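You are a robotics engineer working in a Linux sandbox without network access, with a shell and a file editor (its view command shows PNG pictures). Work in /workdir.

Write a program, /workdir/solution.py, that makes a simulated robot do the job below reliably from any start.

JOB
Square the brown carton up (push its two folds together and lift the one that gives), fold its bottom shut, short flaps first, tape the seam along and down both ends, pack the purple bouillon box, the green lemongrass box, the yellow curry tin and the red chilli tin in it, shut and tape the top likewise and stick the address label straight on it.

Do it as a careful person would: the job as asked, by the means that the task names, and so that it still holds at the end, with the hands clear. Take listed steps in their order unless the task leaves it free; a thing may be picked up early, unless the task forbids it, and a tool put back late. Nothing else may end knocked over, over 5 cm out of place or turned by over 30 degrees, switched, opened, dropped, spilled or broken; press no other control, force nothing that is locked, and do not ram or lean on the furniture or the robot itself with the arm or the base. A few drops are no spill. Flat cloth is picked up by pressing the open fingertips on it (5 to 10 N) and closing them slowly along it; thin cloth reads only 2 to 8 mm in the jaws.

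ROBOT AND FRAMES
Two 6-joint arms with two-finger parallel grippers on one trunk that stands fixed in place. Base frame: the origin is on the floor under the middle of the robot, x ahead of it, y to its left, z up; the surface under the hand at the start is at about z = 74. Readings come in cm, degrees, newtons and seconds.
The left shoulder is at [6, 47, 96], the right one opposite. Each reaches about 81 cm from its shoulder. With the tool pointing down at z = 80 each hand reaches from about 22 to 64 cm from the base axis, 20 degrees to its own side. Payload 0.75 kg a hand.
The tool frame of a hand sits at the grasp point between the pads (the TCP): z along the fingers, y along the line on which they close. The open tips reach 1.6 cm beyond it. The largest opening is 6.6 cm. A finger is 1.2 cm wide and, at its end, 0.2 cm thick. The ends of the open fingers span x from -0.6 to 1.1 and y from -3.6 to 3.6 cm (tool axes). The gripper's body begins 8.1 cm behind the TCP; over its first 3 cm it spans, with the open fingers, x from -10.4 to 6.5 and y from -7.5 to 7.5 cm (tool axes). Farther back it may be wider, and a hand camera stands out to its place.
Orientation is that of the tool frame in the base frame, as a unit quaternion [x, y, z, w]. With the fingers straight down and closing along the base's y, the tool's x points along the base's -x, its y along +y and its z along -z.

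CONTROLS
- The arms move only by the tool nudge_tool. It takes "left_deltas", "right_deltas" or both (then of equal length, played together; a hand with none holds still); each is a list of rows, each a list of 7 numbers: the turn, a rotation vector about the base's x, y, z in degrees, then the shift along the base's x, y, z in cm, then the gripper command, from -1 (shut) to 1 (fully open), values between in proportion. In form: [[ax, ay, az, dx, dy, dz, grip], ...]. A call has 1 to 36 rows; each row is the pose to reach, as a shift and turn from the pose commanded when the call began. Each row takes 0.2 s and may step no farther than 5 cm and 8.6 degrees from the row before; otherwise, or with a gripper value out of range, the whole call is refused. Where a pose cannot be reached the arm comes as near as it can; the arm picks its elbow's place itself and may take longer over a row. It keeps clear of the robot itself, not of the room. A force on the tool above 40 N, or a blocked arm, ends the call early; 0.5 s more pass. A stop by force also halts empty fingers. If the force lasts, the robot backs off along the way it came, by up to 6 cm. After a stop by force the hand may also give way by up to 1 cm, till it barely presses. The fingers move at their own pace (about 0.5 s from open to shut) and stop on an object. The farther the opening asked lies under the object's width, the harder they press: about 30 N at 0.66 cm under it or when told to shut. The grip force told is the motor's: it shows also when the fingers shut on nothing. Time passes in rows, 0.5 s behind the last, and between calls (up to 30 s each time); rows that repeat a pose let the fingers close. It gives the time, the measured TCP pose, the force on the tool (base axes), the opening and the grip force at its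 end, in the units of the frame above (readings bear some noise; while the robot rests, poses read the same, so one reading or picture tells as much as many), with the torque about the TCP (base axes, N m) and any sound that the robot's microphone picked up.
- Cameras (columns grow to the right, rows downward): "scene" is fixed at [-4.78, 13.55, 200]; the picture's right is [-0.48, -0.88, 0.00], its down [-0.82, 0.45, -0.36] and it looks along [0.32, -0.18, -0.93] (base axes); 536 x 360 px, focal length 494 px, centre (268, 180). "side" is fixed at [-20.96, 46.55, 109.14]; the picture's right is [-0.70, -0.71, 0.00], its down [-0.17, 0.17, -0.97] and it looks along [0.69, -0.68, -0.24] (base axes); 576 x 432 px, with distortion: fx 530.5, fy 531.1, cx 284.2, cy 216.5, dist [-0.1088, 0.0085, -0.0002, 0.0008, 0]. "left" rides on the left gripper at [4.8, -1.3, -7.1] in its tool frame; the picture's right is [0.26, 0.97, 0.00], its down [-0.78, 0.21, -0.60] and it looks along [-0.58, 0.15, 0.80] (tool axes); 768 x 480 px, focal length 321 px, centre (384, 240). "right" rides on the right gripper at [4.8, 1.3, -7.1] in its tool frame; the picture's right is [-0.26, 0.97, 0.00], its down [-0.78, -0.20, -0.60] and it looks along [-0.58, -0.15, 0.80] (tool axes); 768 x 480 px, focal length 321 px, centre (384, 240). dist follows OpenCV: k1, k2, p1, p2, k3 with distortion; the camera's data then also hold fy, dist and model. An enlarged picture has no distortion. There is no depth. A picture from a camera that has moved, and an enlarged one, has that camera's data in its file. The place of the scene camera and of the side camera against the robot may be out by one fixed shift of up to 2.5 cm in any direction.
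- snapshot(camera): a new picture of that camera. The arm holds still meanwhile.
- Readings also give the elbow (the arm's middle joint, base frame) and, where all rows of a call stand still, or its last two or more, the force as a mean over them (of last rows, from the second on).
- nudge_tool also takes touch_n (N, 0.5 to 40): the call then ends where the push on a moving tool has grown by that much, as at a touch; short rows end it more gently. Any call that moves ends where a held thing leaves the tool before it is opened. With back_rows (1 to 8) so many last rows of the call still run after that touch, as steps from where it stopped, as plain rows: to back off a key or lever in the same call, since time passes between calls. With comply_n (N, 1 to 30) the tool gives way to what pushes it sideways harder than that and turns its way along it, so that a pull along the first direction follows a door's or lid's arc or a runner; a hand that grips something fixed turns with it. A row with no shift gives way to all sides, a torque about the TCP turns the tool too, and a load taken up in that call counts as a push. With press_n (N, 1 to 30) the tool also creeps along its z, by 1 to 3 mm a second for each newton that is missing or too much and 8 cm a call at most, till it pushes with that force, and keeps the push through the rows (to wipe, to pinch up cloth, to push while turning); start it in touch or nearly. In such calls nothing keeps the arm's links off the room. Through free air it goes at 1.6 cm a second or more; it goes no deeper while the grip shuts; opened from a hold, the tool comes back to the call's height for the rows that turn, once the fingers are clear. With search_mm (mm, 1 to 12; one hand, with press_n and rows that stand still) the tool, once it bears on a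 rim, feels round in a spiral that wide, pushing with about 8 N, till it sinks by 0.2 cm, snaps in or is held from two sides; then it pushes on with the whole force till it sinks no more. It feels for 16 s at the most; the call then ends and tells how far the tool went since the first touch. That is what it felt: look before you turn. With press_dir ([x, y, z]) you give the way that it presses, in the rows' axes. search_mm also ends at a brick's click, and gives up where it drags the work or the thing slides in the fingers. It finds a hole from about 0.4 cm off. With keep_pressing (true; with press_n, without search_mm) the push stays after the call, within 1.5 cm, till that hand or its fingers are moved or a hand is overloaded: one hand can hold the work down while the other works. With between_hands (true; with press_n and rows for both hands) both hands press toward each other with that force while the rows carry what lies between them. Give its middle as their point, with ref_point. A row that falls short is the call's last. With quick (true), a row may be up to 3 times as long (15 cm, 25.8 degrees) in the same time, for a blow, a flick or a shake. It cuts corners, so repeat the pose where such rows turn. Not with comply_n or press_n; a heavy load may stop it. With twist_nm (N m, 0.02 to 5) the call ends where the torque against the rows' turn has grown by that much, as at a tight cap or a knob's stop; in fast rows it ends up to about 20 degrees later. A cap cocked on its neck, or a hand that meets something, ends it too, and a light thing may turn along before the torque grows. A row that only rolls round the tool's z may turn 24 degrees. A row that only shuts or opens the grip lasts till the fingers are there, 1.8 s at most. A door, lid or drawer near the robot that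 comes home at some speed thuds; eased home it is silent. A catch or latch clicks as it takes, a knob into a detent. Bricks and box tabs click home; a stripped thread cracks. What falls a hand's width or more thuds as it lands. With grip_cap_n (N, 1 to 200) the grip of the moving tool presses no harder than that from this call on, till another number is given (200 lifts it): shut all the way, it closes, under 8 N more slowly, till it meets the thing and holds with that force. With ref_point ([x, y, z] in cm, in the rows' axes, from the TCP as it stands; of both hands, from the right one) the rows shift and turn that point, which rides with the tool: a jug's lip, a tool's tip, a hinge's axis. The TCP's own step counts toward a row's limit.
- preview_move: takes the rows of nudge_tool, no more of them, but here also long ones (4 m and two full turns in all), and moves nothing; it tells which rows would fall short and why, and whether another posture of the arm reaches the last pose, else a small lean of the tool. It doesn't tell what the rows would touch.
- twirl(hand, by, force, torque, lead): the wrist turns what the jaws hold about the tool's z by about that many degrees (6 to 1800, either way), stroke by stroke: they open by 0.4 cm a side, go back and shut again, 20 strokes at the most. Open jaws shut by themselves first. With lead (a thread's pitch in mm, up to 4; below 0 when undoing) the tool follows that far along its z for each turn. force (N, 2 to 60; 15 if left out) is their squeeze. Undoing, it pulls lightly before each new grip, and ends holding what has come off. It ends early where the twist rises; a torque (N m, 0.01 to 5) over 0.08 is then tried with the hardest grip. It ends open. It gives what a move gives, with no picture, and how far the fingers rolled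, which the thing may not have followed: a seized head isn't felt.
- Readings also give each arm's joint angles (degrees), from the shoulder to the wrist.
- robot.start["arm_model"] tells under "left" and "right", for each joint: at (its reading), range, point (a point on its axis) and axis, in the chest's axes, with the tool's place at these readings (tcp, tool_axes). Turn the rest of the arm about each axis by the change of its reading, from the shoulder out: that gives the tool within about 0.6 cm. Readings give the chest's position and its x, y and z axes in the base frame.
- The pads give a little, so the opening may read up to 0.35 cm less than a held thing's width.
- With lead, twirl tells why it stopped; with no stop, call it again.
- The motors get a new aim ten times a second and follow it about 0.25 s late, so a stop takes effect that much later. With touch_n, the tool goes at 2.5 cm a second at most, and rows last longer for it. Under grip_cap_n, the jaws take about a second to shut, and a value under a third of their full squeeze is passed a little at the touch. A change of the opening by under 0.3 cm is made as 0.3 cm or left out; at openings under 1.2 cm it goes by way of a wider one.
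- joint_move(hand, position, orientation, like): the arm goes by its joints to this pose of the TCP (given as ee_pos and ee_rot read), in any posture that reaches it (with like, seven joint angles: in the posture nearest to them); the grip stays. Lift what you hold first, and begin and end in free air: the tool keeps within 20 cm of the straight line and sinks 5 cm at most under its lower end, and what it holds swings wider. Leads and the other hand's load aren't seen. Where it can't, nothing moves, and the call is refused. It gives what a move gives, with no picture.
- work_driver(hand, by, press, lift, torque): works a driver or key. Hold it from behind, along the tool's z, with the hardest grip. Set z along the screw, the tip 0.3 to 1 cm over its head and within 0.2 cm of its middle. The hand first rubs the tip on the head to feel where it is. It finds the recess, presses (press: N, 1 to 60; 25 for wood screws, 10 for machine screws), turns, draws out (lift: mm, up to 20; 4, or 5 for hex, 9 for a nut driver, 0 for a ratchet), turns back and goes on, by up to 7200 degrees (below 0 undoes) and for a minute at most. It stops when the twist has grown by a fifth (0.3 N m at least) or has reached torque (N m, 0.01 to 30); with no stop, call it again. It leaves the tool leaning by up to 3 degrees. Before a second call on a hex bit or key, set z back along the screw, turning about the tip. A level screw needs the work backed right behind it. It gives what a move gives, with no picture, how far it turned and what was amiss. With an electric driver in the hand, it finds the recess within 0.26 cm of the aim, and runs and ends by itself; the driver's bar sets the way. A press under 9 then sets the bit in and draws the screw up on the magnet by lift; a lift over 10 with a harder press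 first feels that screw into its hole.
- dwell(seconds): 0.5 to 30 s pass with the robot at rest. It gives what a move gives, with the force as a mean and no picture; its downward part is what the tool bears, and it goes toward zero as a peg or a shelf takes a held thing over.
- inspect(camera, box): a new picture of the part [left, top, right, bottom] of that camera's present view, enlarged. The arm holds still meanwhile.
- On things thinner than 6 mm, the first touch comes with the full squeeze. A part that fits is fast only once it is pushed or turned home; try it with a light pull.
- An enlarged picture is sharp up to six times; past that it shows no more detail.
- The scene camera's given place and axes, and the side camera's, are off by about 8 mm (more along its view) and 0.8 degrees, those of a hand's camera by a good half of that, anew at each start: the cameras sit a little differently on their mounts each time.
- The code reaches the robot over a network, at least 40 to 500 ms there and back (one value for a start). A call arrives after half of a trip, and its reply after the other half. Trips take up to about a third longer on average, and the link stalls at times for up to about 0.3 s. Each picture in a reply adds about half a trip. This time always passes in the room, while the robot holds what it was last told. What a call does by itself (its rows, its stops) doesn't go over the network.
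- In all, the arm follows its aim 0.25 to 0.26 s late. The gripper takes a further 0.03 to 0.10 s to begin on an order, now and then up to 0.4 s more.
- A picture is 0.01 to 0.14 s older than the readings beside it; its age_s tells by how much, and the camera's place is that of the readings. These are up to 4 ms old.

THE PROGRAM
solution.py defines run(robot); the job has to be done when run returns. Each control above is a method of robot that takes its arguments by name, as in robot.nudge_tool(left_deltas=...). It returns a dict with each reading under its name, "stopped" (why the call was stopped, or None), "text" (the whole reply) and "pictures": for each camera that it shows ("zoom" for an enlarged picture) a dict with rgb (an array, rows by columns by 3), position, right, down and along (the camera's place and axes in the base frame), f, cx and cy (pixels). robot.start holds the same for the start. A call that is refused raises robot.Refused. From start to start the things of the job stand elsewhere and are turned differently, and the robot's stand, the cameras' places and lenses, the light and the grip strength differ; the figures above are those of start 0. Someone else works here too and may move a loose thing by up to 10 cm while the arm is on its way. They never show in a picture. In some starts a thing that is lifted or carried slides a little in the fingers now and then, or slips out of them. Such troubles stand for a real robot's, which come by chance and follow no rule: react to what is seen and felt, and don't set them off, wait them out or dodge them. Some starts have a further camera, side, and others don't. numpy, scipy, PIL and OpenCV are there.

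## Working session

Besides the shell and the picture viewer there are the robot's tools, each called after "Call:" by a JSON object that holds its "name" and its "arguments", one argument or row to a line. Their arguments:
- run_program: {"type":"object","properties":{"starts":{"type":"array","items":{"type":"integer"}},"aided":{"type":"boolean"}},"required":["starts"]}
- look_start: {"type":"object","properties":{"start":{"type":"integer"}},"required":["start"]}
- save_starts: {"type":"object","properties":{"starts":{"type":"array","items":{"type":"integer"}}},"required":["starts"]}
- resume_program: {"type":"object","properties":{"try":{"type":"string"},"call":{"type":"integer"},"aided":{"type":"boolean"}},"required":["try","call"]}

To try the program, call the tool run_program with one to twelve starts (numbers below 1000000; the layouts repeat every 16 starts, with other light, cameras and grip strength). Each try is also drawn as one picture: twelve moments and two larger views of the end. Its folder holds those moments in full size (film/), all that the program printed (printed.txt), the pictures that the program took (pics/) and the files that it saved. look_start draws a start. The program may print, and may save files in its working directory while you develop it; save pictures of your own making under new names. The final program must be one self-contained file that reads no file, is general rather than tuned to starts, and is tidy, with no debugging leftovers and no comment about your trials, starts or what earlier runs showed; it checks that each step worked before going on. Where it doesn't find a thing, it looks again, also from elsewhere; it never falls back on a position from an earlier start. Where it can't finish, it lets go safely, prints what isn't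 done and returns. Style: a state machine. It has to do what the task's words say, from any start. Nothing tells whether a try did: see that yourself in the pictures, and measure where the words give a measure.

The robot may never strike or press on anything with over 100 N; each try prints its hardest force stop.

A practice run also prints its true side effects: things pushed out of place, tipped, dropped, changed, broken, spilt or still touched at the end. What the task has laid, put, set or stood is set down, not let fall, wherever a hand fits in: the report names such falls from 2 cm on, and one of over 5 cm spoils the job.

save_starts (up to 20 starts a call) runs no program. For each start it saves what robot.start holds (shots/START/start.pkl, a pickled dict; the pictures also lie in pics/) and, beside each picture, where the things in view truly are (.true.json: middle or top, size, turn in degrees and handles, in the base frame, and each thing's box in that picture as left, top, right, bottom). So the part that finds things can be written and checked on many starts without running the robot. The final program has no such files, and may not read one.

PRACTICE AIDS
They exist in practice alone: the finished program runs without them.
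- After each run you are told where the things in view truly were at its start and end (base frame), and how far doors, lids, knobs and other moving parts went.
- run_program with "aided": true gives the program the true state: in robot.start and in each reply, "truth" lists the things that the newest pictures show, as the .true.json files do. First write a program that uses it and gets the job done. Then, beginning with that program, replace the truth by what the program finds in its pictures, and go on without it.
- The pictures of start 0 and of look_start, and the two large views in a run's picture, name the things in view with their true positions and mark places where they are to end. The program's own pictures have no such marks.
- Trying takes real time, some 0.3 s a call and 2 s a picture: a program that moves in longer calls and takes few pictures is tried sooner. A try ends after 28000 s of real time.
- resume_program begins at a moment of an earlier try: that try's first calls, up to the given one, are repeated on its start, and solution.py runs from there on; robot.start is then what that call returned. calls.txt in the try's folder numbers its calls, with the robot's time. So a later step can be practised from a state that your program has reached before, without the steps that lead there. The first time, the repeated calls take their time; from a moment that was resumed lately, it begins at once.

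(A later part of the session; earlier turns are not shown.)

```bash
cd /workdir && wc -l src/*.py && cat src/p6_job.py
```

```text
   163 src/p1_geometry.py
   343 src/p2_arms.py
   276 src/p3_vision.py
   227 src/p4_things.py
   216 src/p5_bench.py
   794 src/p6_job.py
  2019 total


# ------------------------------------------------------------------- the job

TASKS = ('square the carton', 'fold its bottom', 'tape its bottom', 'pack the goods', 'fold its top', 'tape its top', 'stick the label on')
PINCH_U, SCOOP_TILT, SCOOP_DEPTH, TUBE, BENT = 13.0, 50, 2.3, 25.2, 7
GUN_ANGLE, TAPE_PUSH, TAPE_TAIL = 41, 4.5, 4.6
PATIENCE = 22


class Job(Bench):
    """Each state is a method that does one step, checks it and names the next state."""

    # Where to go on after trouble in a state, if not in the same one.
    AFTER_TROUBLE = dict(calibrate='survey', stand_up='make_room', square='make_room', long_flaps='short_flaps',
                         fetch_gun='hold_shut', hang_gun='hold_shut', tape='hold_shut', return_gun='check_tape', check_tape='hold_shut')

    def __init__(self, robot):
        super().__init__(robot)
        self.done, self.depth, self.gun_home, self.gun_grip, self.sag = 0, None, None, None, None

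    def run(self, state='survey'):
        effort = {}
        while state:
            stage = state, self.done, len(self.packed)
            effort[stage] = effort.get(stage, 0) + 1
            if effort[stage] > PATIENCE:
                self.let_go()
                print('Not done: ' + ', '.join(TASKS[self.done:]) + '.')
                return
            try:
                state = getattr(self, state)()
            except (Trouble, self.hands.robot.Refused) as trouble:
                print(f'{state}: {trouble}')
                effort[stage] += 3
                self.let_go()
                state = self.AFTER_TROUBLE.get(state, state)
        print('The carton is packed, taped and labelled.')

    def let_go(self):
        """Put down what is held, open the hands and take them away; each part is tried whatever the others do."""
        def clear(arm):
            arm.held = np.zeros((0, 3))
            arm.goal = arm.pose
            arm.grip(min(OPEN, arm.width + 2.5), grip_cap_n=200)
            if self.hands.room(arm, arm.q) < 3 or arm.tip[2] < TABLE + 15:
                back = shifted(arm.goal, -4 * arm.goal[:3, 2])
                arm.move([back, shifted(back, Z * 6)], cm=1.5, loaded=True)
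        put_back, self.put_back = self.put_back, None
        for step in [put_back] * bool(put_back) + [lambda: clear(self.right), lambda: clear(self.left),
                                                   lambda: self.park(self.right), lambda: self.park(self.left)]:
            try:
                step()
            except (Trouble, self.hands.robot.Refused) as trouble:
                print(f'while letting go: {trouble}')

    # Looking round

    def survey(self):
        self.eyes.forget()
        self.hands.obstacles = {'unseen': [block(np.eye(4), (19, 85), (-100, 100), (0, 84))]}
        self.park(self.left, self.right)
        for view in self.views(self.flat.region, self.hands.arms):
            place = self.flat.seek(view)
            if place is not None:
                self.eyes.errors[30:] = place
                if self.eyes.calibrate(view if view.arm else self.eyes.scene(at(on_table(*place), FLAT_CARTON), 9), FLAT_CARTON):
                    return 'calibrate'
        raise Trouble('did not find the flat carton')

    def calibrate(self):
        """Picture the carton from widely different postures, which shows each joint's offset."""
        middle, rng = at(on_table(*self.eyes.errors[30:]), (7.5, 0, 0)), self.hands.rng
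        for arm in self.hands.arms:
            postures = []
            while len(postures) < 40:
                eye = middle + rng.uniform((max(-24, 21 - middle[0]), -25, 22), (14, 25, 38)) + Y * 8 * arm.sign
                T = arm.look_pose(eye, middle + rng.normal(0, (4, 4, 0)), heading(rng.uniform(0, 360)) + Z * rng.uniform(-0.3, 0.5))
                postures += [q for q in arm.postures(T) if arm.margin(q) > 8 and abs(q[3]) < 120 and self.hands.room(arm, q) > 5][:1]
            spread, chosen = np.array(postures) * (1, 1, 1, 0.6, 1, 0.3), [0]
            while len(chosen) < 9:
                chosen.append(int(np.linalg.norm(spread[:, None] - spread[chosen], axis=2).min(1).argmax()))
            fitted = 0
            while chosen:
                k = min(chosen, key=lambda k: np.abs(postures[k] - arm.q).sum())
                chosen.remove(k)
                arm.travel(postures[k])
                self.hands.call('dwell', seconds=0.5)
                fitted += self.eyes.calibrate(self.eyes.hand(arm, balance=True), FLAT_CARTON)
            self.park(arm)
            if fitted < 6:
                raise Trouble(f'the {arm.side} camera\'s pictures of the carton do not agree')
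        return 'take_stock'

    def take_stock(self):
        for things in ([self.flat], self.goods + [self.label], [self.gun]):
            self.locate(things, self.hands.arms)
        del self.hands.obstacles['unseen']
        self.edge = min(thing.points[:, 0].min() for thing in self.goods + [self.flat])
        self.border = min(22, max(good.points[:, 1].max() for good in self.goods) + 2.5)
        self.work = V(np.clip(self.edge + 11.5, 40, 41), -14.5, -46)
        return 'make_room'

    # Squaring the carton

    @staticmethod
    def scoop_pose(T, v, z):
        return T @ tip_pose(aim(tilt(Y, SCOOP_TILT), X), V(PINCH_U, v, z), 3.5)

    @staticmethod
    def raising(T, table, *stages):
        """Tool poses under the carton's near edge, by its angle, by how far its far edge has slid on and by the opening."""
        return [T @ pose(aim(tilt(Y, min(SCOOP_TILT, 92 - BENT - a)), X), V(PINCH_U, 12.7 + slid, table + 0.5) - TUBE * V(0, cosd(a), -sind(a)))
                @ pose(p=(0, -width / 2, SCOOP_DEPTH - TIP)) for a, slid, width in stages]

    def scoop_path(self, T):
        return [self.scoop_pose(T, -13.8, z) for z in (8, 0)] + self.raising(T, 0, (5, 0, OPEN), (45, 1, 0), (90, -13, 0))

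    def holding_down(self, T, blocks):
        """The left hand's way down onto the flat carton, as near to the right hand as it reaches, or None."""
        for x, y in ((3, -2), (1, -3), (-1, -4), (-3, -4)):
            p = at(T, (x, y, 1.2))
            for lean in (25, 35, 44):
                path = [tip_pose(aim(tilt((p - self.left.shoulder) * (1, 1, 0), lean), -Z), p + Z * z) for z in (7, 0)]
                if self.hands.allows(self.left, path, blocks, OPEN):
                    return path
        return None

    def sweep(self, place):
        """Places that the flat carton passes on its way to a new one."""
        return [place_of(blend(self.flat.posed(self.flat.place) @ pose(p=7.5 * X), on_table(*place) @ pose(p=7.5 * X), t) @ pose(p=-7.5 * X))
                for t in np.linspace(0, 1, 5)]

    def in_the_way(self, blocks):
        return [good for good in self.goods if distance(blocks, at(good.pose, good.hull)).min() < 0.4]

    def scoop_place(self):
        """The nearest place of the flat carton at which the right hand has room to scoop it up."""
        rim = grid(*self.flat.extents[0][:2], (1, 1), 9)[::9]
        fixed, now = self.gun.blocks() + self.label.blocks(), at(self.flat.pose, rim)
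        low, high = np.minimum(now.min(0), (0, -49, 0)), np.maximum(now.max(0), (63, 20, 99))
        room = min(0.8, distance(fixed, now).min() - 0.05)
        moves = [(np.hypot(x, y) + 0.3 * abs(a), x, y, a) for x in np.arange(-9, 18, 1.5) for y in np.arange(-12, 13, 1.5) for a in range(-24, 41, 4)]
        best = None
        for cost, x, y, a in sorted(moves):
            if best and cost > best[0]:
                break
            middle = at(self.flat.pose, 7.5 * X) + (x, y, 0)
            place = place_of(pose(turn(Z, self.flat.place[2] + a), middle) @ pose(p=-7.5 * X))
            T, spare = on_table(*place), 0.9 * (cost > 0)
            start = self.scoop_pose(T, -13.8, 0)
            hand = at(start, self.right.shapes[-1])
            if min(start[0, 3] - self.edge + 1.5, distance(FURNITURE[1:], hand).min() + 0.3, distance(fixed, hand).min() - 0.5) < spare:
                continue
            if self.right.plan(self.scoop_path(T))[0] < 5 + spare * 3 or not self.holding_down(shifted(T, -Y * spare), fixed):
                continue
            way = self.sweep(place)
            swept = np.vstack([at(on_table(*p), rim) for p in way])
            if distance(fixed, swept).min() > room and (swept >= low - 0.1).all() and (swept <= high + 0.1).all():
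                blocks = [b for p in way[1:] if cost > 0 for b in self.flat.blocks(p)] + [block(T, (2, 22), (-28, -12), (0, 5))]
                cost += 7 * len(self.in_the_way(blocks))
                if not best or cost < best[0]:
                    best = cost, place, blocks
        if not best:
            raise Trouble('no room to pick the carton up')
        return best[1:]

    def make_room(self):
        """Clear the goods from where the carton is worked on, and draw it to where it can be picked up."""
        self.park(self.left, self.right)
        self.locate([self.flat] + self.goods, self.hands.arms)
        place, needed = self.scoop_place()
        needed += [block(on_table(*self.work), (-15, 15), (-15, 15), (0, 18), 15)]
        blocking = self.in_the_way(needed) or [good for good in self.goods if not self.gettable(good, good.place)]
        if blocking:
            if not any(self.move_aside(good, needed) for good in blocking):
                raise Trouble('no free place for the goods')
            return 'make_room'
        if norm(place - self.flat.place) < 0.1:
            return 'stand_up'
        arm, old = self.right, self.flat.place
        away = bearing(at(self.flat.pose, 7.5 * X) - arm.shoulder) - old[2]
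        K = tip_pose(aim(tilt(heading(away), 15), -heading(away)), V(7.5, 0, 1.0))
        arm.grip(OPEN, hold=0)
        arm.goto([shifted(self.flat.pose @ K, Z * 6), on_table(*place) @ K])
        self.sight(self.flat, arm)
        arm.move(shifted(self.flat.pose @ K, Z * 1.0))
        arm.feel(-Z, 3)
        sink = arm.goal[2, 3] - (self.flat.pose @ K)[2, 3] - 0.3
        arm.move([shifted(on_table(*p) @ K, Z * sink) for p in self.sweep(place)], cm=1, deg=3, loaded=True)
        arm.shift(Z * 7, loaded=True)
        self.park(arm)
        self.locate([self.flat], self.hands.arms)
        if norm(self.flat.place - place) > 0.7 * norm(old - place) + 0.7:
            raise Trouble('the carton did not follow the hand')
        return 'make_room'

    def stand_up(self):
        """While the left hand holds the carton down, slide a finger under its back flap; raise it on its far edge and grip it."""
        left, arm = self.hands.arms
        self.hands.move({}, {left: OPEN, arm: OPEN}, hold=0)
        arm.goto(self.scoop_path(self.flat.pose))
        self.sight(self.flat, arm)
        hold = self.holding_down(self.flat.pose, self.hands.blocks(['carton']))
        if not hold:
            raise Trouble('no place to hold the carton down')
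        left.goto(hold)
        left.move(shifted(hold[1], Z * 0.8), cm=2)
        left.feel(-Z, 3.5)
        press = -Z * 2.3 + unit((left.shoulder - left.tip) * (1, 1, 0)) * 1.3
        left.shift(press, cm=0.8, loaded=True)
        self.sight(self.flat, arm)
        T = self.flat.pose
        arm.move(self.scoop_pose(T, -13.8, 0.8), cm=2)
        table = at(arm.feel(-Z, 3), (0, 3.5, TIP))[2] - TABLE
        scoop = lambda *steps: [self.scoop_pose(T, v, table + z) for v, z in steps]
        arm.move(scoop((-13.8, 0.25), (-11.8, 0.3)), cm=0.35, loaded=True)
        arm.move(scoop((-11.5, 1.8), (-10.7, 4.5)), cm=0.4, hold=10, loaded=True)
        arm.move(scoop((-11.3, 1.0), (-10.3, 0.7)), cm=0.7, loaded=True)
        if arm.lag @ T[:3, 1] > 0.9:
            raise Trouble('the finger did not get under the flap')
        left.move([shifted(left.goal, -1.3 * press), shifted(left.goal, Z * 10 - press)], cm=1.5, loaded=True)
        self.park(left)
        stages = [(a, a / 45, np.interp(a, (10, 33, 37), (OPEN, 1.3, 0))) for a in np.linspace(6, 39, 18)]
        stages += stages[-1:] * 3
        arm.play(self.raising(T, table, *stages), [width for *_, width in stages], loaded=True)
        if not 0.06 < arm.width < 0.55:
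            raise Trouble('the back flap is not between the fingers')
        rise = self.raising(T, table, (55, -2, 0), (70, -7, 0), (90, -13, 0))
        arm.move([shifted(R, Z * z) for R, z in zip(rise, (1, 2.5, 2.5))], cm=2, loaded=True, carrying=True)
        arm.shift(Z * (TABLE + TUBE - 1.5 - arm.tip[2]), cm=0.7, loaded=True)
        arm.grip(1.4)
        arm.shift(-Z * 2.3, cm=0.6, loaded=True)
        arm.grip(0, hold=2)
        if arm.width < 0.06:
            raise Trouble('missed the flap')
        self.depth = TABLE + TUBE - arm.tip[2]
        del self.hands.obstacles['carton']
        return 'square'

    def square(self):
        """With the carton in the air, push its left fold round until the creases stay square; then set it down."""
        left, right = self.hands.arms
        tip_level = TABLE + TUBE - self.depth
        back = pose(turn(Z, -45), (40.3, -13, TABLE + 7))
        held = lambda T: T @ tip_pose(aim(tilt(-Y, BENT), X), V(0, (FLAP - self.depth) * sind(BENT), tip_level - TABLE))
        right.move([shifted(blend(right.goal, held(back), 0.15), Z * 5), held(back)], carrying=True)
        self.hands.obstacles['carton'] = [block(back, (-25, 14), (-1.5, 1.5), (0, TUBE))]

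        def post(angle, off=0.0):
            along, out = -heading(angle), heading(angle + 90)
            pointing = -60 + 0.45 * (wrap(bearing(-out) - 45) + 60)
            return tip_pose(aim(heading(pointing), -Z), at(back, -9 * X + 11 * along + (0.4 + off) * out + Z * (TUBE - 9)))
        left.grip(0, hold=0)
        left.goto([shifted(post(0, 8), Z * 6), post(0, 6)] + [post(a) for a in range(0, 140, 20)])
        left.move([post(0, 6), post(0, 1)])
        self.box, first = Box((0, 0, -45), 88, False), 0
        for _ in range(3):
            left.move([post(a) for a in np.linspace(first, 152, 12)], cm=2, hold=5, loaded=True)
            left.move([post(a) for a in np.linspace(152, 85, 6)[1:]] + [post(80, 3)], loaded=True)
            first = 80
        left.move(post(80, 8))
        down = on_table(*self.work) @ pose(p=(-2, 6.8, 0))
        self.hands.move({left: shifted(left.goal, V(-3, 14, 4)), right: held(down)}, cm=1.5, loaded=True)
        right.grip(4)
        right.move(down @ tip_pose(aim(tilt(Y, 20), X), Z * (TUBE + 3)), loaded=True)
        self.box = Box(self.work, 88, False)
        self.note(self.box)
        self.park(left, right)
        self.see_box()
        if abs(self.box.state[3] - 90) > 9:
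            raise Trouble('the carton is not square')
        self.done = 1
        return 'short_flaps'

    # Folding

    def pinch_flap(self, arm, k, x, leans, goal=None, angles=()):
        """Take hold of a flap in a way that lets the hand carry the carton to a goal and turn the flap to the angles.
< truncated lines 288-505 >
...t(inv(self.gun_grip), GUN_TAPE.reshape(-1, 3)[::3])

    def roll(self, *waypoints, borne=False, cm=0.6, deg=3):
        """Move the roller through places given as for with_gun; unless the carton bears it, note the arm's sag."""
        self.right.move([shifted(self.with_gun(*w), Z * self.sag) for w in waypoints], cm=cm, deg=deg, loaded=True, carrying=True)
        if not borne:
            self.sag = self.right.lag[2]

    def hear(self, sound, otherwise):
        if sound not in self.hands.heard:
            raise Trouble(otherwise)

    def dab(self, x, levels, lean):
        """Press the roller on an end wall at each level, harder and harder until the tape takes; gives the last push."""
        side, push, levels = np.sign(x), TAPE_PUSH, list(levels)
        while levels:
            if push > 9:
                raise Trouble('the tape does not stick to the wall')
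            self.roll((x + side, levels[0], lean), cm=1)
            self.roll((x, levels[0], lean, -side * push), borne=True, cm=1.5)
            heard = self.hands.heard
            self.roll((x + side, levels[0], lean), borne=True, cm=1.5)
            if 'rip' in heard + self.hands.heard:
                del levels[0]
            else:
                push += 1
        return push

    def tape(self):
        """Lay the tape up the right wall, along the seam and down the left wall, then tip the blade into it.
        Tape that is being laid is heard ripping off its roll."""
        left, right = self.hands.arms
        end, levels = 11 + BOARD + 1.2, np.linspace(-TAPE_TAIL, -0.8, 3)
        lean = next((lean for lean in range(-21, -6, 3) if right.postures(self.with_gun(end, 0.3, lean))[0][2] > 52), -6)
        self.roll((end + 2.5, -3.5, lean), cm=1.5, deg=4)
        self.dab(end, levels, lean)
        self.roll((end + 1, 2.5, lean + 6), (10, 2.4, 5), cm=1.2)
        self.see_box(left, needed=False)
        self.roll((10, -1, 5), (1, -1, 5), borne=True)
        self.hear('rip', 'the tape did not stick to the seam')
        top = self.box.pose @ pose(p=Z * self.box.top)
        brace = lambda camera, y, z: top @ tip_pose(aim(tilt(V(0.9, -1, 0), 45), camera * V(1, 0.9, 0)), V(-4, y, z), camera * OPEN / 2)
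        way = lambda camera: [brace(camera, 11, 7), brace(camera, 8, 2.5), brace(camera, 5.3, 1.2), brace(camera, 5.8, -3.8)]
        left.move([shifted(left.goal, Z * 8), shifted(left.goal, top[:3, :3] @ V(-4, 6, 11))], OPEN, cm=1.5, loaded=True)
        camera = left.choose((1, -1), way)
        left.goto(way(camera))
        left.move(way(camera)[1:], cm=1.2, loaded=True)
        self.see_box(left, needed=False)
        self.roll((-10.2, -1, 8), (-10.2, 1.8, 8), borne=True)
        self.roll((-end - 0.5, 1.8, 58), cm=2, deg=5)
        push = self.dab(-end, levels[::-1], 58)
        for lean in (45, 38, 31, 24, 16):
            self.roll((-end, -TAPE_TAIL, lean, push * 0.8), borne=True)
            if 'snap' in self.hands.heard:
                break
        self.hear('snap', 'the blade did not cut the tape')
        self.roll((-14.5, -4.5, 35), (-15, 2.5, 42), cm=1.5, deg=6)
        left.move(way(camera)[2::-1], loaded=True)
        return 'return_gun'

    def lay_gun(self):
        """Set the gun's nose on the table where it lay, and lower the handle."""
        arm, home = self.right, self.gun_home
        if arm.width < 1.4:
            raise Trouble('the gun has slipped from the hand')
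        x = at(inv(self.box.pose), at(arm.pose @ inv(self.gun_grip), ROLLER))[0]
        out = min(4, 46 - norm((home[:3, 3] - arm.shoulder)[:2]))
        lay = [shifted(home, home[:3, 0] * s + Z * (z - 3)) for s, z in
               ((out, 26), (out, 19.5), (out - 3.4, 16.3), (out - 6.5, 12), ((out - 6.5) / 2, 7.3), (0, 3.2))]
        over = [self.with_gun(max(x, -11), 4, 25 * (x < 0)), self.with_gun(max(x, 0), 4, 0), self.with_gun(14, 4, 0)]
        arm.move(over + self.gun_lift(home)[-2:2:-1] + lay[:1], deg=8, loaded=True, carrying=True)
        arm.move(lay[1:], cm=1.5, loaded=True, carrying=True)
        arm.held = np.zeros((0, 3))
        arm.grip(OPEN)
        arm.shift(Z * 11, loaded=True)
        self.gun.place, self.gun_home = place_of(home @ pose(np.diag([1, -1, -1]), HANDLE * (-1, 1, 0))), None
        self.note(self.gun)

    def return_gun(self):
        self.park(self.left)
        self.put_back = None
        self.lay_gun()
        self.park(self.right)
        self.locate([self.gun], [self.right])
        return 'check_tape'

    def check_tape(self):
        box = self.box
        self.see_box()
        seam = at(box.pose, [(x, y, box.top) for x in np.arange(-10.5, 11, 0.5) for y in (-0.7, 0.7)])
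        aside = box.pose[:3, 1] * 4.7
        shares = [coverage(self.eyes.scene(box.points), seam, aside)]
        self.hands.move({}, {arm: OPEN for arm in self.hands.arms}, hold=0)
        for arm in self.hands.arms:
            end = at(box.pose, [(-11.35 * arm.sign, y, box.top - z) for z in (0.8, 1.6, 2.4, 3.2) for y in (-0.7, 0.7)])
            sides = [box.pose[:3, :3] @ V(-x * arm.sign, y, 14) for x in (11, 16) for y in (-6, 0, 6)]
            shares.append(coverage(self.peek(arm, end.mean(0), sides), end, aside))
            self.park(arm)
        if None in shares or shares[0] < 0.93 or min(shares) < 0.85:
            raise Trouble('the tape does not cover the seam and both ends')
        self.done = 6 if box.upright else 3
        return 'stick_label' if box.upright else 'turn_over'

    def hold_shut(self):
        """After trouble with the taping: press the long flaps down again for another strip."""
        box, left = self.box, self.left
        box.known = {LEFT, RIGHT}
        self.see_box()
        press = lambda x, z: box.pose @ tip_pose(aim(tilt(X, 45), -X), V(x, 0, box.top + z))
        left.grip(OPEN, hold=0)
        left.goto([press(-5, 8), press(-6.3, -3)])
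        left.move([press(-5, 0.5), press(-6.3, -3)], cm=1, hold=3, loaded=True)
        self.check_shut()
        self.see_box(left)
        return 'fetch_gun'

    # Turning over and packing

    def turn_over(self):
        """Clasp two opposite edges, roll the carton over about the line between the hands and set it down."""
        box, corner = self.box, V(11.35 - 3.3 * sind(40), 3.3 * cosd(40) - 7.85, 0)
        spot, last = V(self.work[0], self.work[1] + 1.5), -88
        self.see_box()

        def clasp(arm, middle, line, roll, pitch, press):
            B = pose(turn(heading(line), roll) @ turn(Z, line - bearing(corner)), middle)
            inward = arm.sign * heading(-40)
            R = B[:3, :3] @ aim(inward, Z)
            return tip_pose(turn(np.cross(Z, R[:, 2]), 90 - pitch) @ R, at(B, -arm.sign * corner + inward * press))

        def legs(way):
            a, b, c = at(box.pose, Z * 11.5), V(43, -8, TABLE + 23), V(*spot, TABLE + 6.4)
            line = box.state[2] + bearing(corner)
            return [[(a + Z * 5, line, 0, 50, -5.5), (a, line, 0, 50, -4.5)], [(a, line, 0, 50, 1.3)],
                    [(a + Z * 5, line, 0, 50, 1.3), (b, -85, 0, 90, 1.6)], [(b, -85, way * r, 90, 1.6) for r in range(30, 181, 30)],
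                    [(c + Z * 7, last, 180, 50, 1.3), (c, last, 180, 50, 1.3)],
                    [(c, last, 180, 50, -1), (c + Z * 2, last, 180, 48, -4.5), (c + Z * 8, last, 180, 48, -7)]]
        path = lambda arm, way: [clasp(arm, *x) for leg in legs(way) for x in leg]
        way = max((1, -1), key=lambda way: min(arm.plan(path(arm, way))[0] for arm in self.hands.arms))
        self.hands.move({}, {arm: OPEN for arm in self.hands.arms}, hold=0)
        for arm in self.hands.arms:
            arm.goto(path(arm, way))
        self.see_box(*self.hands.arms)
        for k, (leg, cm) in enumerate(zip(legs(way), (2, 1, 2, 2, 1.5, 1.5))):
            self.hands.move({arm: [clasp(arm, *x) for x in leg] for arm in self.hands.arms}, cm=cm, deg=6, loaded=k > 0)
        self.box = Box((*spot, last + bearing(corner)), 90, True)
        self.note(self.box)
        return 'open_top'

    def open_top(self):
        """Bend the long flaps outward, so that the hand fits in."""
        left, right = self.hands.arms
        box = self.box
        self.park(left, right)
        self.see_box()
        self.centre_box()
        pinches = {right: (FRONT, self.pinch_flap(right, FRONT, 3, (-30, -15, 0, 15, 30), angles=(-55,))),
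                   left: (BACK, self.pinch_flap(left, BACK, 5, (45,), angles=(-55,)))}
        flare = lambda angles, r=5.3, **how: self.hands.move(
            {arm: [box.hinge(k) @ shifted(pinch(a, r), Y * min(0, a + 20) / 15 * (arm is left)) for a in angles]
             for arm, (k, pinch) in pinches.items()}, loaded=True, **how)
        flare((-20, -37, -55), deg=5, hold=6)
        flare((-37, -24))
        self.hands.move({}, {left: 4, right: 4}, loaded=True)
        flare((-24,), 12.5)
        box.flaps[[FRONT, BACK]] = -24
        self.note(box)
        self.park(left, right)
        self.see_box()
        if box.flaps[[FRONT, BACK]].max() > -14:
            raise Trouble('the top does not stay open')
        return 'pack'

    def packing_path(self, good, K, facing, roll):
        """Tool poses down into the carton: the boxes lie side by side in its middle, clear of the short flaps' swing,
        and each tin stands on a box. The hand rolls to reach a side while its body stays between the flaps."""
        pitch = min(0, 15 - np.degrees(np.arccos(-K[2, 2])))
        path = []
        for z, share in ((19.5 - good.level, 0), (8, 0), (4, 1), (0, 1)):
            T = pose(turn(X, roll * good.row * share) @ turn(Z, facing) @ turn(Y, pitch) @ turn(Z, -bearing(K[:3, 0])))
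            foot = V(0, (3.7 if good.round else 3.25) * good.row * share, good.level + z - at(T, good.hull)[:, 2].min())
            path.append(self.box.pose @ shifted(T, foot) @ K)
        return path

    def pack(self):
        arm, box, good = self.right, self.box, self.loose[0]
        self.park(self.left, self.right)
        self.see_box()
        if self.find_inside(good, arm, glance=True):
            return 'pack' if self.loose else 'short_flaps'
        self.locate(self.loose, self.hands.arms)
        grasps = list(self.packing_grasps(good, good.place))
        if not grasps:
            self.bring_in_reach(good)
            return 'pack'
        K = arm.choose(grasps, lambda K: [good.pose @ K])
        self.take(good, arm, K)
        good.level = self.floor_for(good)

        def worth(how):
            path = self.packing_path(good, K, *how)
            hand = np.vstack([at(T, arm.shapes[round(good.width + 1)]) for T in dense(path, 1.5)])
            return box.room_inside(hand) - how[1] / 50 + min(arm.plan(path)[0], 5)
        try:
            how = max([(facing, roll) for facing in (0, 180) for roll in range(8, 21, 2)], key=worth)
            arm.goto(self.packing_path(good, K, *how))
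            self.check_grip(good, arm)
            self.see_box(arm)
            path = self.packing_path(good, K, *how)
            arm.move(path[0])
            arm.settle(path[0], 1)
            path = [shifted(T, arm.lag) for T in path]
            arm.move(path[1], cm=2, carrying=True)
            arm.move(path[2:], cm=1.2, loaded=True, carrying=True)
            if arm.lag[2] < -1:
                path[2:] = [shifted(T, box.pose[:3, 1] * 0.7 * good.row) for T in path[2:]]
                arm.move(path[2:], cm=1.2, loaded=True, carrying=True)
        finally:
            good.level = 0.0
        self.release(good, arm)
        arm.move(path[2::-1], cm=2, loaded=True)
        if not self.find_inside(good, arm):
            raise Trouble(f'the {good.name} is not in the carton')
        return 'pack' if self.loose else 'short_flaps'

    def floor_for(self, good):
        return 2 * BOARD + sum(g.height for g in self.packed if g.row == good.row)

    def find_inside(self, good, arm, glance=False):
        """Look into the carton for a good; one that is found there counts as packed."""
        x, y = self.box.state[:2]
        target = V(x, y, TABLE + 3)
        view = self.eyes.scene(self.box.points) if glance else self.peek(arm, target, [Z * 31 + heading(a) * 2 for a in (0, 180)])
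        good.level = self.floor_for(good)
        place = good.seek(view, (x - 10, x + 10, y - 10, y + 10))
        if place is None or (np.abs(at(inv(self.box.pose), V(*place[:2], 0))[:2]) > (10, 6.5)).any():
            good.level = 0.0
            return False
        good.place = place
        good.fit([view], place)
        self.hands.obstacles.pop(good.name, None)
        self.packed.append(good)
        self.done = 3 if self.loose else 4
        return True

    # The label

    def stick_label(self):
        """Draw the label off its feeder, lay it along the back flap and dab it down with the other hand."""
        left, right = self.hands.arms
        box, label = self.box, self.label
        self.see_box()
        self.locate([label], self.hands.arms)
        flat_hand = aim(tilt(X, 65), -Y)
        end = lambda x, z=0.0: label.pose @ tip_pose(flat_hand, V(x - 5.7, 0, 7.5 + z))
        left.grip(3.5, hold=0)
        left.goto([end(-5, 3), end(-3), end(1.3), end(-8, 15)])
        self.sight(label, left)
        left.move(end(-2.5))
        left.settle(end(-2.5), 1)
        left.shift(label.pose[:3, 0] * 3.8, cm=1)
        left.grip(0)
        left.move([end(-2, 1.5), end(-6, 6), end(-8, 15)], cm=0.9, loaded=True)
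        top = lambda: box.pose @ pose(p=(0, 3, box.top))
        lay = lambda x, z: top() @ tip_pose(flat_hand, V(x, 0, z))
        dab = lambda x, z: top() @ tip_pose(aim(tilt(V(-1, 1, 0), 25), -Y), V(x, 0, z))
        right.grip(0, hold=0)
        right.goto([dab(11, 9), dab(3, 0), dab(-4, 0)])
        left.held = grid((-4, 4), (-7, 7), (2, 12), 3)
        left.goto([lay(-2.5, 13), lay(-4.4, 0.6)])
        self.see_box(right, needed=False)
        left.move(lay(-2.5, 11))
        left.move([lay(-2.5, 6.3), lay(-3.5, 4), lay(-4.4, 0.6)], cm=0.8, loaded=True)
        left.held = np.zeros((0, 3))
        right.move([dab(3.8, 3), dab(3.8, -0.6), dab(3.8, -0.6), dab(3.8, 1.5), dab(0, 1.5), dab(0, -0.6)], cm=1.2, loaded=True)
        left.grip(0.8)
        left.move(lay(-8, 1.2), cm=0.5, loaded=True)
        left.move(lay(-14, 6))
        for x in (-2.5, -4.6):
            right.move([shifted(right.goal, Z * 2.1), dab(x, 1.5), dab(x, -0.6)], cm=1.2, loaded=True)
        right.shift(Z * 8, loaded=True)
        self.park(left, right)
        return 'check_label'

    def check_label(self):
        box, label = self.box, self.label
        self.see_box()
        label.level = box.top - 7.5
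        if not label.fit([self.eyes.scene(box.points)], place_of(box.pose @ pose(p=3 * Y)), 2.0, 25):
            raise Trouble('the label is not on the carton')
        if abs(wrap(label.place[2] - box.state[2])) > 6:
            raise Trouble('the label is askew')
        self.done = 7
        return None


def run(robot):
    Job(robot).run()
```

```bash
cd /workdir && sed -n 286,507p src/p6_job.py
```

```text
        arm.grip(5, hold=0)
        arm.goto(path(how))
        self.see_box(arm)
        arm.move(self.box.hinge(k) @ flap_pinch(self.box.flaps[k], *how, 5.3, x), cm=1.5)
        arm.grip(0)
        if arm.width < 0.06:
            raise Trouble('missed the flap')
        return lambda a, r=5.3: flap_pinch(a, *how, r, x)

    def centre_box(self):
        """Slide the carton by its front flap to where both hands can work on it."""
        box, arm = self.box, self.right
        if norm(box.state[:2] - self.work[:2]) < 1.5 and abs(wrap(box.state[2] - self.work[2])) < 5.5:
            return
        pinch = self.pinch_flap(arm, FRONT, 3, (-30, -15, 0, 15, 30), self.work)
        start, K = box.pose, inv(box.pose) @ arm.goal
        arm.move([blend(start, on_table(*self.work), t) @ K for t in np.linspace(0, 1, 7)[1:]], cm=2, loaded=True)
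        box.state[:3] = self.work
        arm.grip(3)
        arm.move(box.hinge(FRONT) @ pinch(box.flaps[FRONT], 12), loaded=True)
        self.see_box(arm)

    def short_flaps(self):
        """Fold each short flap right round to its wall, so that it stays level; the other hand steadies the carton."""
        left, right = self.hands.arms
        box = self.box
        if box.flaps[FRONT] > 30:
            return 'long_flaps'
        self.see_box()
        self.centre_box()
        if RIGHT in box.known:
            pinch = self.pinch_flap(right, RIGHT, 0, (0,), angles=(50,))
            hinge = box.hinge(RIGHT)
            box.known.remove(RIGHT)
            right.move([hinge @ pinch(a) for a in (17, 34, 50)], deg=6, hold=2, loaded=True)
            right.move([hinge @ pinch(a) for a in (35, 20)], hold=0, loaded=True)
            right.grip(OPEN, hold=0)
            right.move(shifted(hinge @ pinch(10), Z * 4.5), loaded=True)
            box.flaps[RIGHT] = 20
            self.see_box(right)
        self.hands.move({}, {left: OPEN, right: OPEN}, hold=0)
        ready = lambda camera, first, out: [fingertip(on_flap(first, r, 1.2, -1.5 * camera), camera, out) for r in (10.5, 5.6)]
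        stop = lambda camera, off: fingertip(V(-1.5 * camera, -0.45 - off, -1.2), camera, 35)
        first = {LEFT: min(box.flaps[LEFT], 0) - 8, RIGHT: min(box.flaps[RIGHT], 20) - 8}
        paths = {(right, RIGHT): lambda c: ready(c, first[RIGHT], 20) + [T for _, T, _ in tuck(c, first[RIGHT], 20)],
                 (left, LEFT): lambda c: [shifted(stop(c, 3), Z * 3), stop(c, 0)] + [T for _, T, _ in tuck(c, first[LEFT], 35)]}
        camera = {}
        for (arm, k), path in paths.items():
            placed = lambda c: [box.hinge(k) @ T for T in path(c)]
            camera[k] = arm.choose((1, -1), placed)
            arm.goto(placed(camera[k]))
        self.see_box(left, right)
        self.hands.move({left: [box.hinge(LEFT) @ stop(camera[LEFT], off) for off in (2, 0)],
                         right: box.hinge(RIGHT) @ ready(camera[RIGHT], first[RIGHT], 20)[1]}, cm=1.5)
        if right.lag[2] < -1.2:
            box.flaps[RIGHT] = 0
            raise Trouble('a finger has landed on the right flap')
        way_back, blocked = {}, False
        for arm, k, out in ((right, RIGHT, 20), (left, LEFT, 35)):
            if arm is left:
                box.flaps[RIGHT] = 90
                self.see_box(left, needed=False)
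                box.known.clear()
                left.move([box.hinge(k) @ T for T in (stop(camera[k], 1.5), ready(camera[k], first[k], out)[1])], loaded=True)
            rows = [(a, box.hinge(k) @ T, width) for a, T, width in tuck(camera[k], first[k], out)]
            _, poses, widths = zip(*rows + rows[-1:] * 4)
            arm.play(poses, widths, loaded=True)
            for _ in range(2):
                if arm.pose[2, 3] - poses[-1][2, 3] > 0.8:
                    arm.grip(widths[-1] + 1.4)
                    arm.move(poses[-1], cm=0.6, loaded=True)
                    arm.grip(widths[-1], hold=3)
            blocked |= arm.lag[2] < -2.2
            rows = [row[1:] for row in rows[::-1] if row[0] >= 88]
            way_back[arm] = rows + [(shifted(rows[-1][0], Z * z), OPEN) for z in (2, 4, 6, 7)]
        self.hands.call('dwell', seconds=4)
        self.hands.play({arm: [T for T, _ in rows] for arm, rows in way_back.items()},
                        {arm: [w for _, w in rows] for arm, rows in way_back.items()}, loaded=True)
        box.flaps[[LEFT, RIGHT]] = 87
        self.hands.move({left: shifted(left.goal, Z * 3 - 7 * box.hinge(LEFT)[:3, 1]), right: shifted(right.goal, Z * 2 - 5 * box.hinge(RIGHT)[:3, 1] - 2 * box.pose[:3, 1])})
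        views = self.see_box(left, right)
        box.flaps[[LEFT, RIGHT]] = [box.short_flap_angle(k, views) for k in (LEFT, RIGHT)]
        LOG('    short flaps', box.flaps)
        if blocked or box.flaps[[LEFT, RIGHT]].min() < 78:
            raise Trouble('a short flap does not stay down')
        return 'long_flaps'

    def long_flaps(self):
        """The left hand holds the back flap while the right one shuts the front flap; then it shuts its own and holds both down."""
        left, right = self.hands.arms
        box = self.box

        def front(a, off=0.1):
            p = on_flap(a, np.interp(a, (50, 90), (5.5, 5.3)), off, 1.5) + give(a, 2.2)
            return box.hinge(FRONT) @ fingertip(p, -1, np.interp(a, (50, 90), (22, 28)))

        def back(p, roll, width):
            R = aim(tilt(-X, 45), X)
            return box.hinge(BACK) @ tip_pose(turn(X, -roll) @ R, p + 5 * X, -np.sign(R[1, 1]) * width / 2)
        pinch = lambda a: back(on_flap(a, 5.3, -BOARD / 2) + Y * max(a, 0) / 60, a, 0)
        push = [(V(0, y, z), roll, width) for y, z, roll, width in
                ((6.1, 2.3, 54, 0.9), (6.5, 2.0, 48, 1.5), (6.9, 1.7, 42, 2.1), (7.1, 1.3, 36, 2.7), (7.1, 0.9, 30, 3.3), (7.1, 0.4, 24, 3.9),
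                 (7.0, -0.1, 18, 4.5), (6.8, -0.7, 12, 4.5), (6.5, -1.3, 6, 4.5), (6.1, -2.0, 0, 4.5), (5.6, -2.6, 0, 4.5), (5.3, -3, 0, 4.5))]
        box.flaps[[FRONT, BACK]] = np.minimum(box.flaps[[FRONT, BACK]], 50)
        self.centre_box()
        self.hands.move({}, {left: 5, right: OPEN}, hold=0)
        a, b = min(box.flaps[FRONT], 45), min(box.flaps[BACK], 45)
        right.goto([front(a, 4), front(a), front(45), front(90)])
        left.goto([pinch(b) @ pose(p=-6.5 * Z), pinch(b), pinch(60), back(*push[-1])])
        self.see_box(left, right)
        a, b = min(box.flaps[FRONT], 45), min(box.flaps[BACK], 45)
        self.hands.move({left: pinch(b), right: front(a, 1.5)}, cm=1.5)
        left.grip(0)
        if left.width < 0.06:
            raise Trouble('missed the back flap')
        b = min(b, 2)
        left.move(pinch(b), loaded=True)
        right.move([front(x) for x in np.r_[np.arange(a, 88, 15), 90, 96]], cm=0.8, loaded=True)
        if norm(right.lag) > 2.5:
            raise Trouble('the front flap is stuck')
        box.flaps[[FRONT, BACK]] = 90, b
        self.see_box(left, needed=False)
        self.hands.move({left: [pinch(x) for x in (15, 30, 45, 60)], right: front(96)}, deg=6, loaded=True)
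        box.flaps[BACK] = 30
        push += push[-1:] * 3
        left.play([back(*row) for row in push], [width for *_, width in push], loaded=True)
        box.flaps[BACK] = 90
        self.check_shut()
        right.shift(Z * 10 - 3 * box.pose[:3, 1], loaded=True)
        self.note(box)
        self.park(right)
        self.see_box(left)
        self.done = 5 if box.upright else 2
        return 'fetch_gun'

    def check_shut(self):
        """The left hand, which presses on both flaps, must have come to rest astride the seam at the height of shut flaps."""
        if abs(self.left.tip[2] - TABLE - self.box.top - 0.2) > 1 or abs(self.left.lag @ self.box.pose[:3, 1]) > 1.8:
            raise Trouble('the long flaps are not shut')
        self.box.flaps[:], self.box.known = 90, {FRONT, RIGHT, BACK, LEFT}

    # Taping

    def gun_lift(self, home):
        """From the grip on the lying gun's handle: up, half round so that the camera is below, and tilted out."""
        arm, box = self.right, self.box
        grip, R = home[:3, 3], home[:3, :3]
        aside = at(box.pose, (19, -3, box.top + 22))
        first, last = bearing(grip - arm.shoulder), bearing(aside - arm.shoulder)
        above = lambda t: arm.shoulder + heading(first + t * (last - first)) * 38 + Z * 21
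        path = [pose(R, grip + (above(0) - grip) * (1 - cosd(a), 1 - cosd(a), sind(a))) for a in (20, 40, 60, 90)]
        total = (box.state[2] - 90 - bearing(R[:, 0])) % 360 - 360 * (wrap(bearing(R[:, 0]) - first) < 0)
        path += [pose(turn(Z, total * k / 4) @ R, above(k / 8)) for k in range(1, 5)]
        return path + [pose(box.pose[:3, :3] @ aim(tilt(Y, 55), -Y), aside)]

    def fetch_gun(self):
        """Lift the gun by its handle, so that it hangs nose down. After a slip it still goes back to where it first lay."""
        arm, gun = self.right, self.gun
        self.locate([gun], [arm])
        grip = lambda T, twist: T @ pose(aim(-Z, heading(twist)), HANDLE + Z * (GUN_LEVEL + 0.1))
        path = lambda twist: [shifted(grip(gun.pose, twist), Z * 9), grip(gun.pose, twist)] + self.gun_lift(grip(gun.pose, twist))
        twist = max(range(-16, 17, 2), key=lambda twist: min(arm.plan(path(twist))[0], 4) - abs(twist) / 10)
        arm.grip(OPEN, hold=0)
        arm.goto(path(twist))
        self.sight(gun, arm)
        arm.move(grip(gun.pose, twist), cm=1.5)
        arm.grip(0, grip_cap_n=200)
        if not 1.4 < arm.width < 3:
            raise Trouble('missed the gun\'s handle')
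        if self.gun_home is None:
            self.gun_home = grip(gun.pose, twist)
        self.gun_grip, self.put_back = pose(aim(V(cosd(GUN_ANGLE), 0, -sind(GUN_ANGLE)), X), HANDLE - Z * 0.4), self.lay_gun
        arm.move(path(twist)[2:], deg=8, loaded=True, carrying=True)
        del self.hands.obstacles[gun.name]
        return 'hang_gun'

    def hang_gun(self):
        """Measure how the gun hangs; in a lighter grip, swivel it to the angle at which the arm reaches both ends of the carton."""
        arm, wrist = self.right, pose(p=-HAND * Z)
        show = self.with_gun(17, 2.5, 3)
        for swivels in range(3):
            arm.move(show, cm=2.5, deg=4, hold=3, loaded=True, carrying=True)
            self.see_gun(range(-30, 57, 2))
            miss = np.degrees(np.arccos(self.gun_grip[0, 2])) - GUN_ANGLE
            if abs(miss) < 5 or swivels == 2:
                break
            arm.grip(0, grip_cap_n=6)
            arm.move(show @ wrist @ pose(turn(Y, 15 * np.sign(miss) - 2)) @ inv(wrist), deg=3, hold=3, loaded=True, carrying=True)
            arm.grip(0, grip_cap_n=200)
            self.gun_grip = self.gun_grip @ pose(turn(Y, miss))
        arm.move(self.with_gun(17, 2.5, 3), cm=1.5, deg=3, hold=3, loaded=True, carrying=True)
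        self.see_gun([0])
        self.sag = arm.lag[2]
        return 'tape'

    def with_gun(self, x, z, lean, push=0.0):
        """Tool pose that sets the roller at x and z and has it push along the seam; arm, wrist and pads give under that."""
        T = gun_pose(x, z, lean) @ self.gun_grip
        moment = push * (T[2, 3] - z) + 1.6 * (x - T[0, 3])
        return self.box.pose @ pose(turn(Y, -0.06 * moment) @ T[:3, :3], T[:3, 3] + V(0.39 * push, 0.14 * abs(push), self.box.top))

    def see_gun(self, swivels):
        """Fit the gun's pose in the hand, starting from the likeliest of some turns about the line between the pads."""
        tool, G = self.right.pose, inv(self.gun_grip)
        views = [self.eyes.hand(self.left), self.eyes.scene(at(tool @ G, GUN_TAPE), 8)]
        model = lambda x: at(tool @ nudged(x, np.zeros(3)) @ G, GUN_TAPE)
        start = likeliest(views, 'tape', model, [V(0, 0, 0, 0, a, 0) for a in sorted(swivels, key=abs)])
        fit = Fit(views, 'tape', model, start, (0.6, 0.3, 0.6, 1.5, 3, 1.5), 16)
        if fit.share < 0.17 or fit.count < 35:
            raise Trouble('cannot see how the gun hangs')
        self.gun_grip = inv(nudged(fit.x, np.zeros(3)) @ G)
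        self.right.held = at(inv(self.gun_grip), GUN_TAPE.reshape(-1, 3)[::3])

    def roll(self, *waypoints, borne=False, cm=0.6, deg=3):
        """Move the roller through places given as for with_gun; unless the carton bears it, note the arm's sag."""
        self.right.move([shifted(self.with_gun(*w), Z * self.sag) for w in waypoints], cm=cm, deg=deg, loaded=True, carrying=True)
        if not borne:
            self.sag = self.right.lag[2]

    def hear(self, sound, otherwise):
        if sound not in self.hands.heard:
            raise Trouble(otherwise)
```

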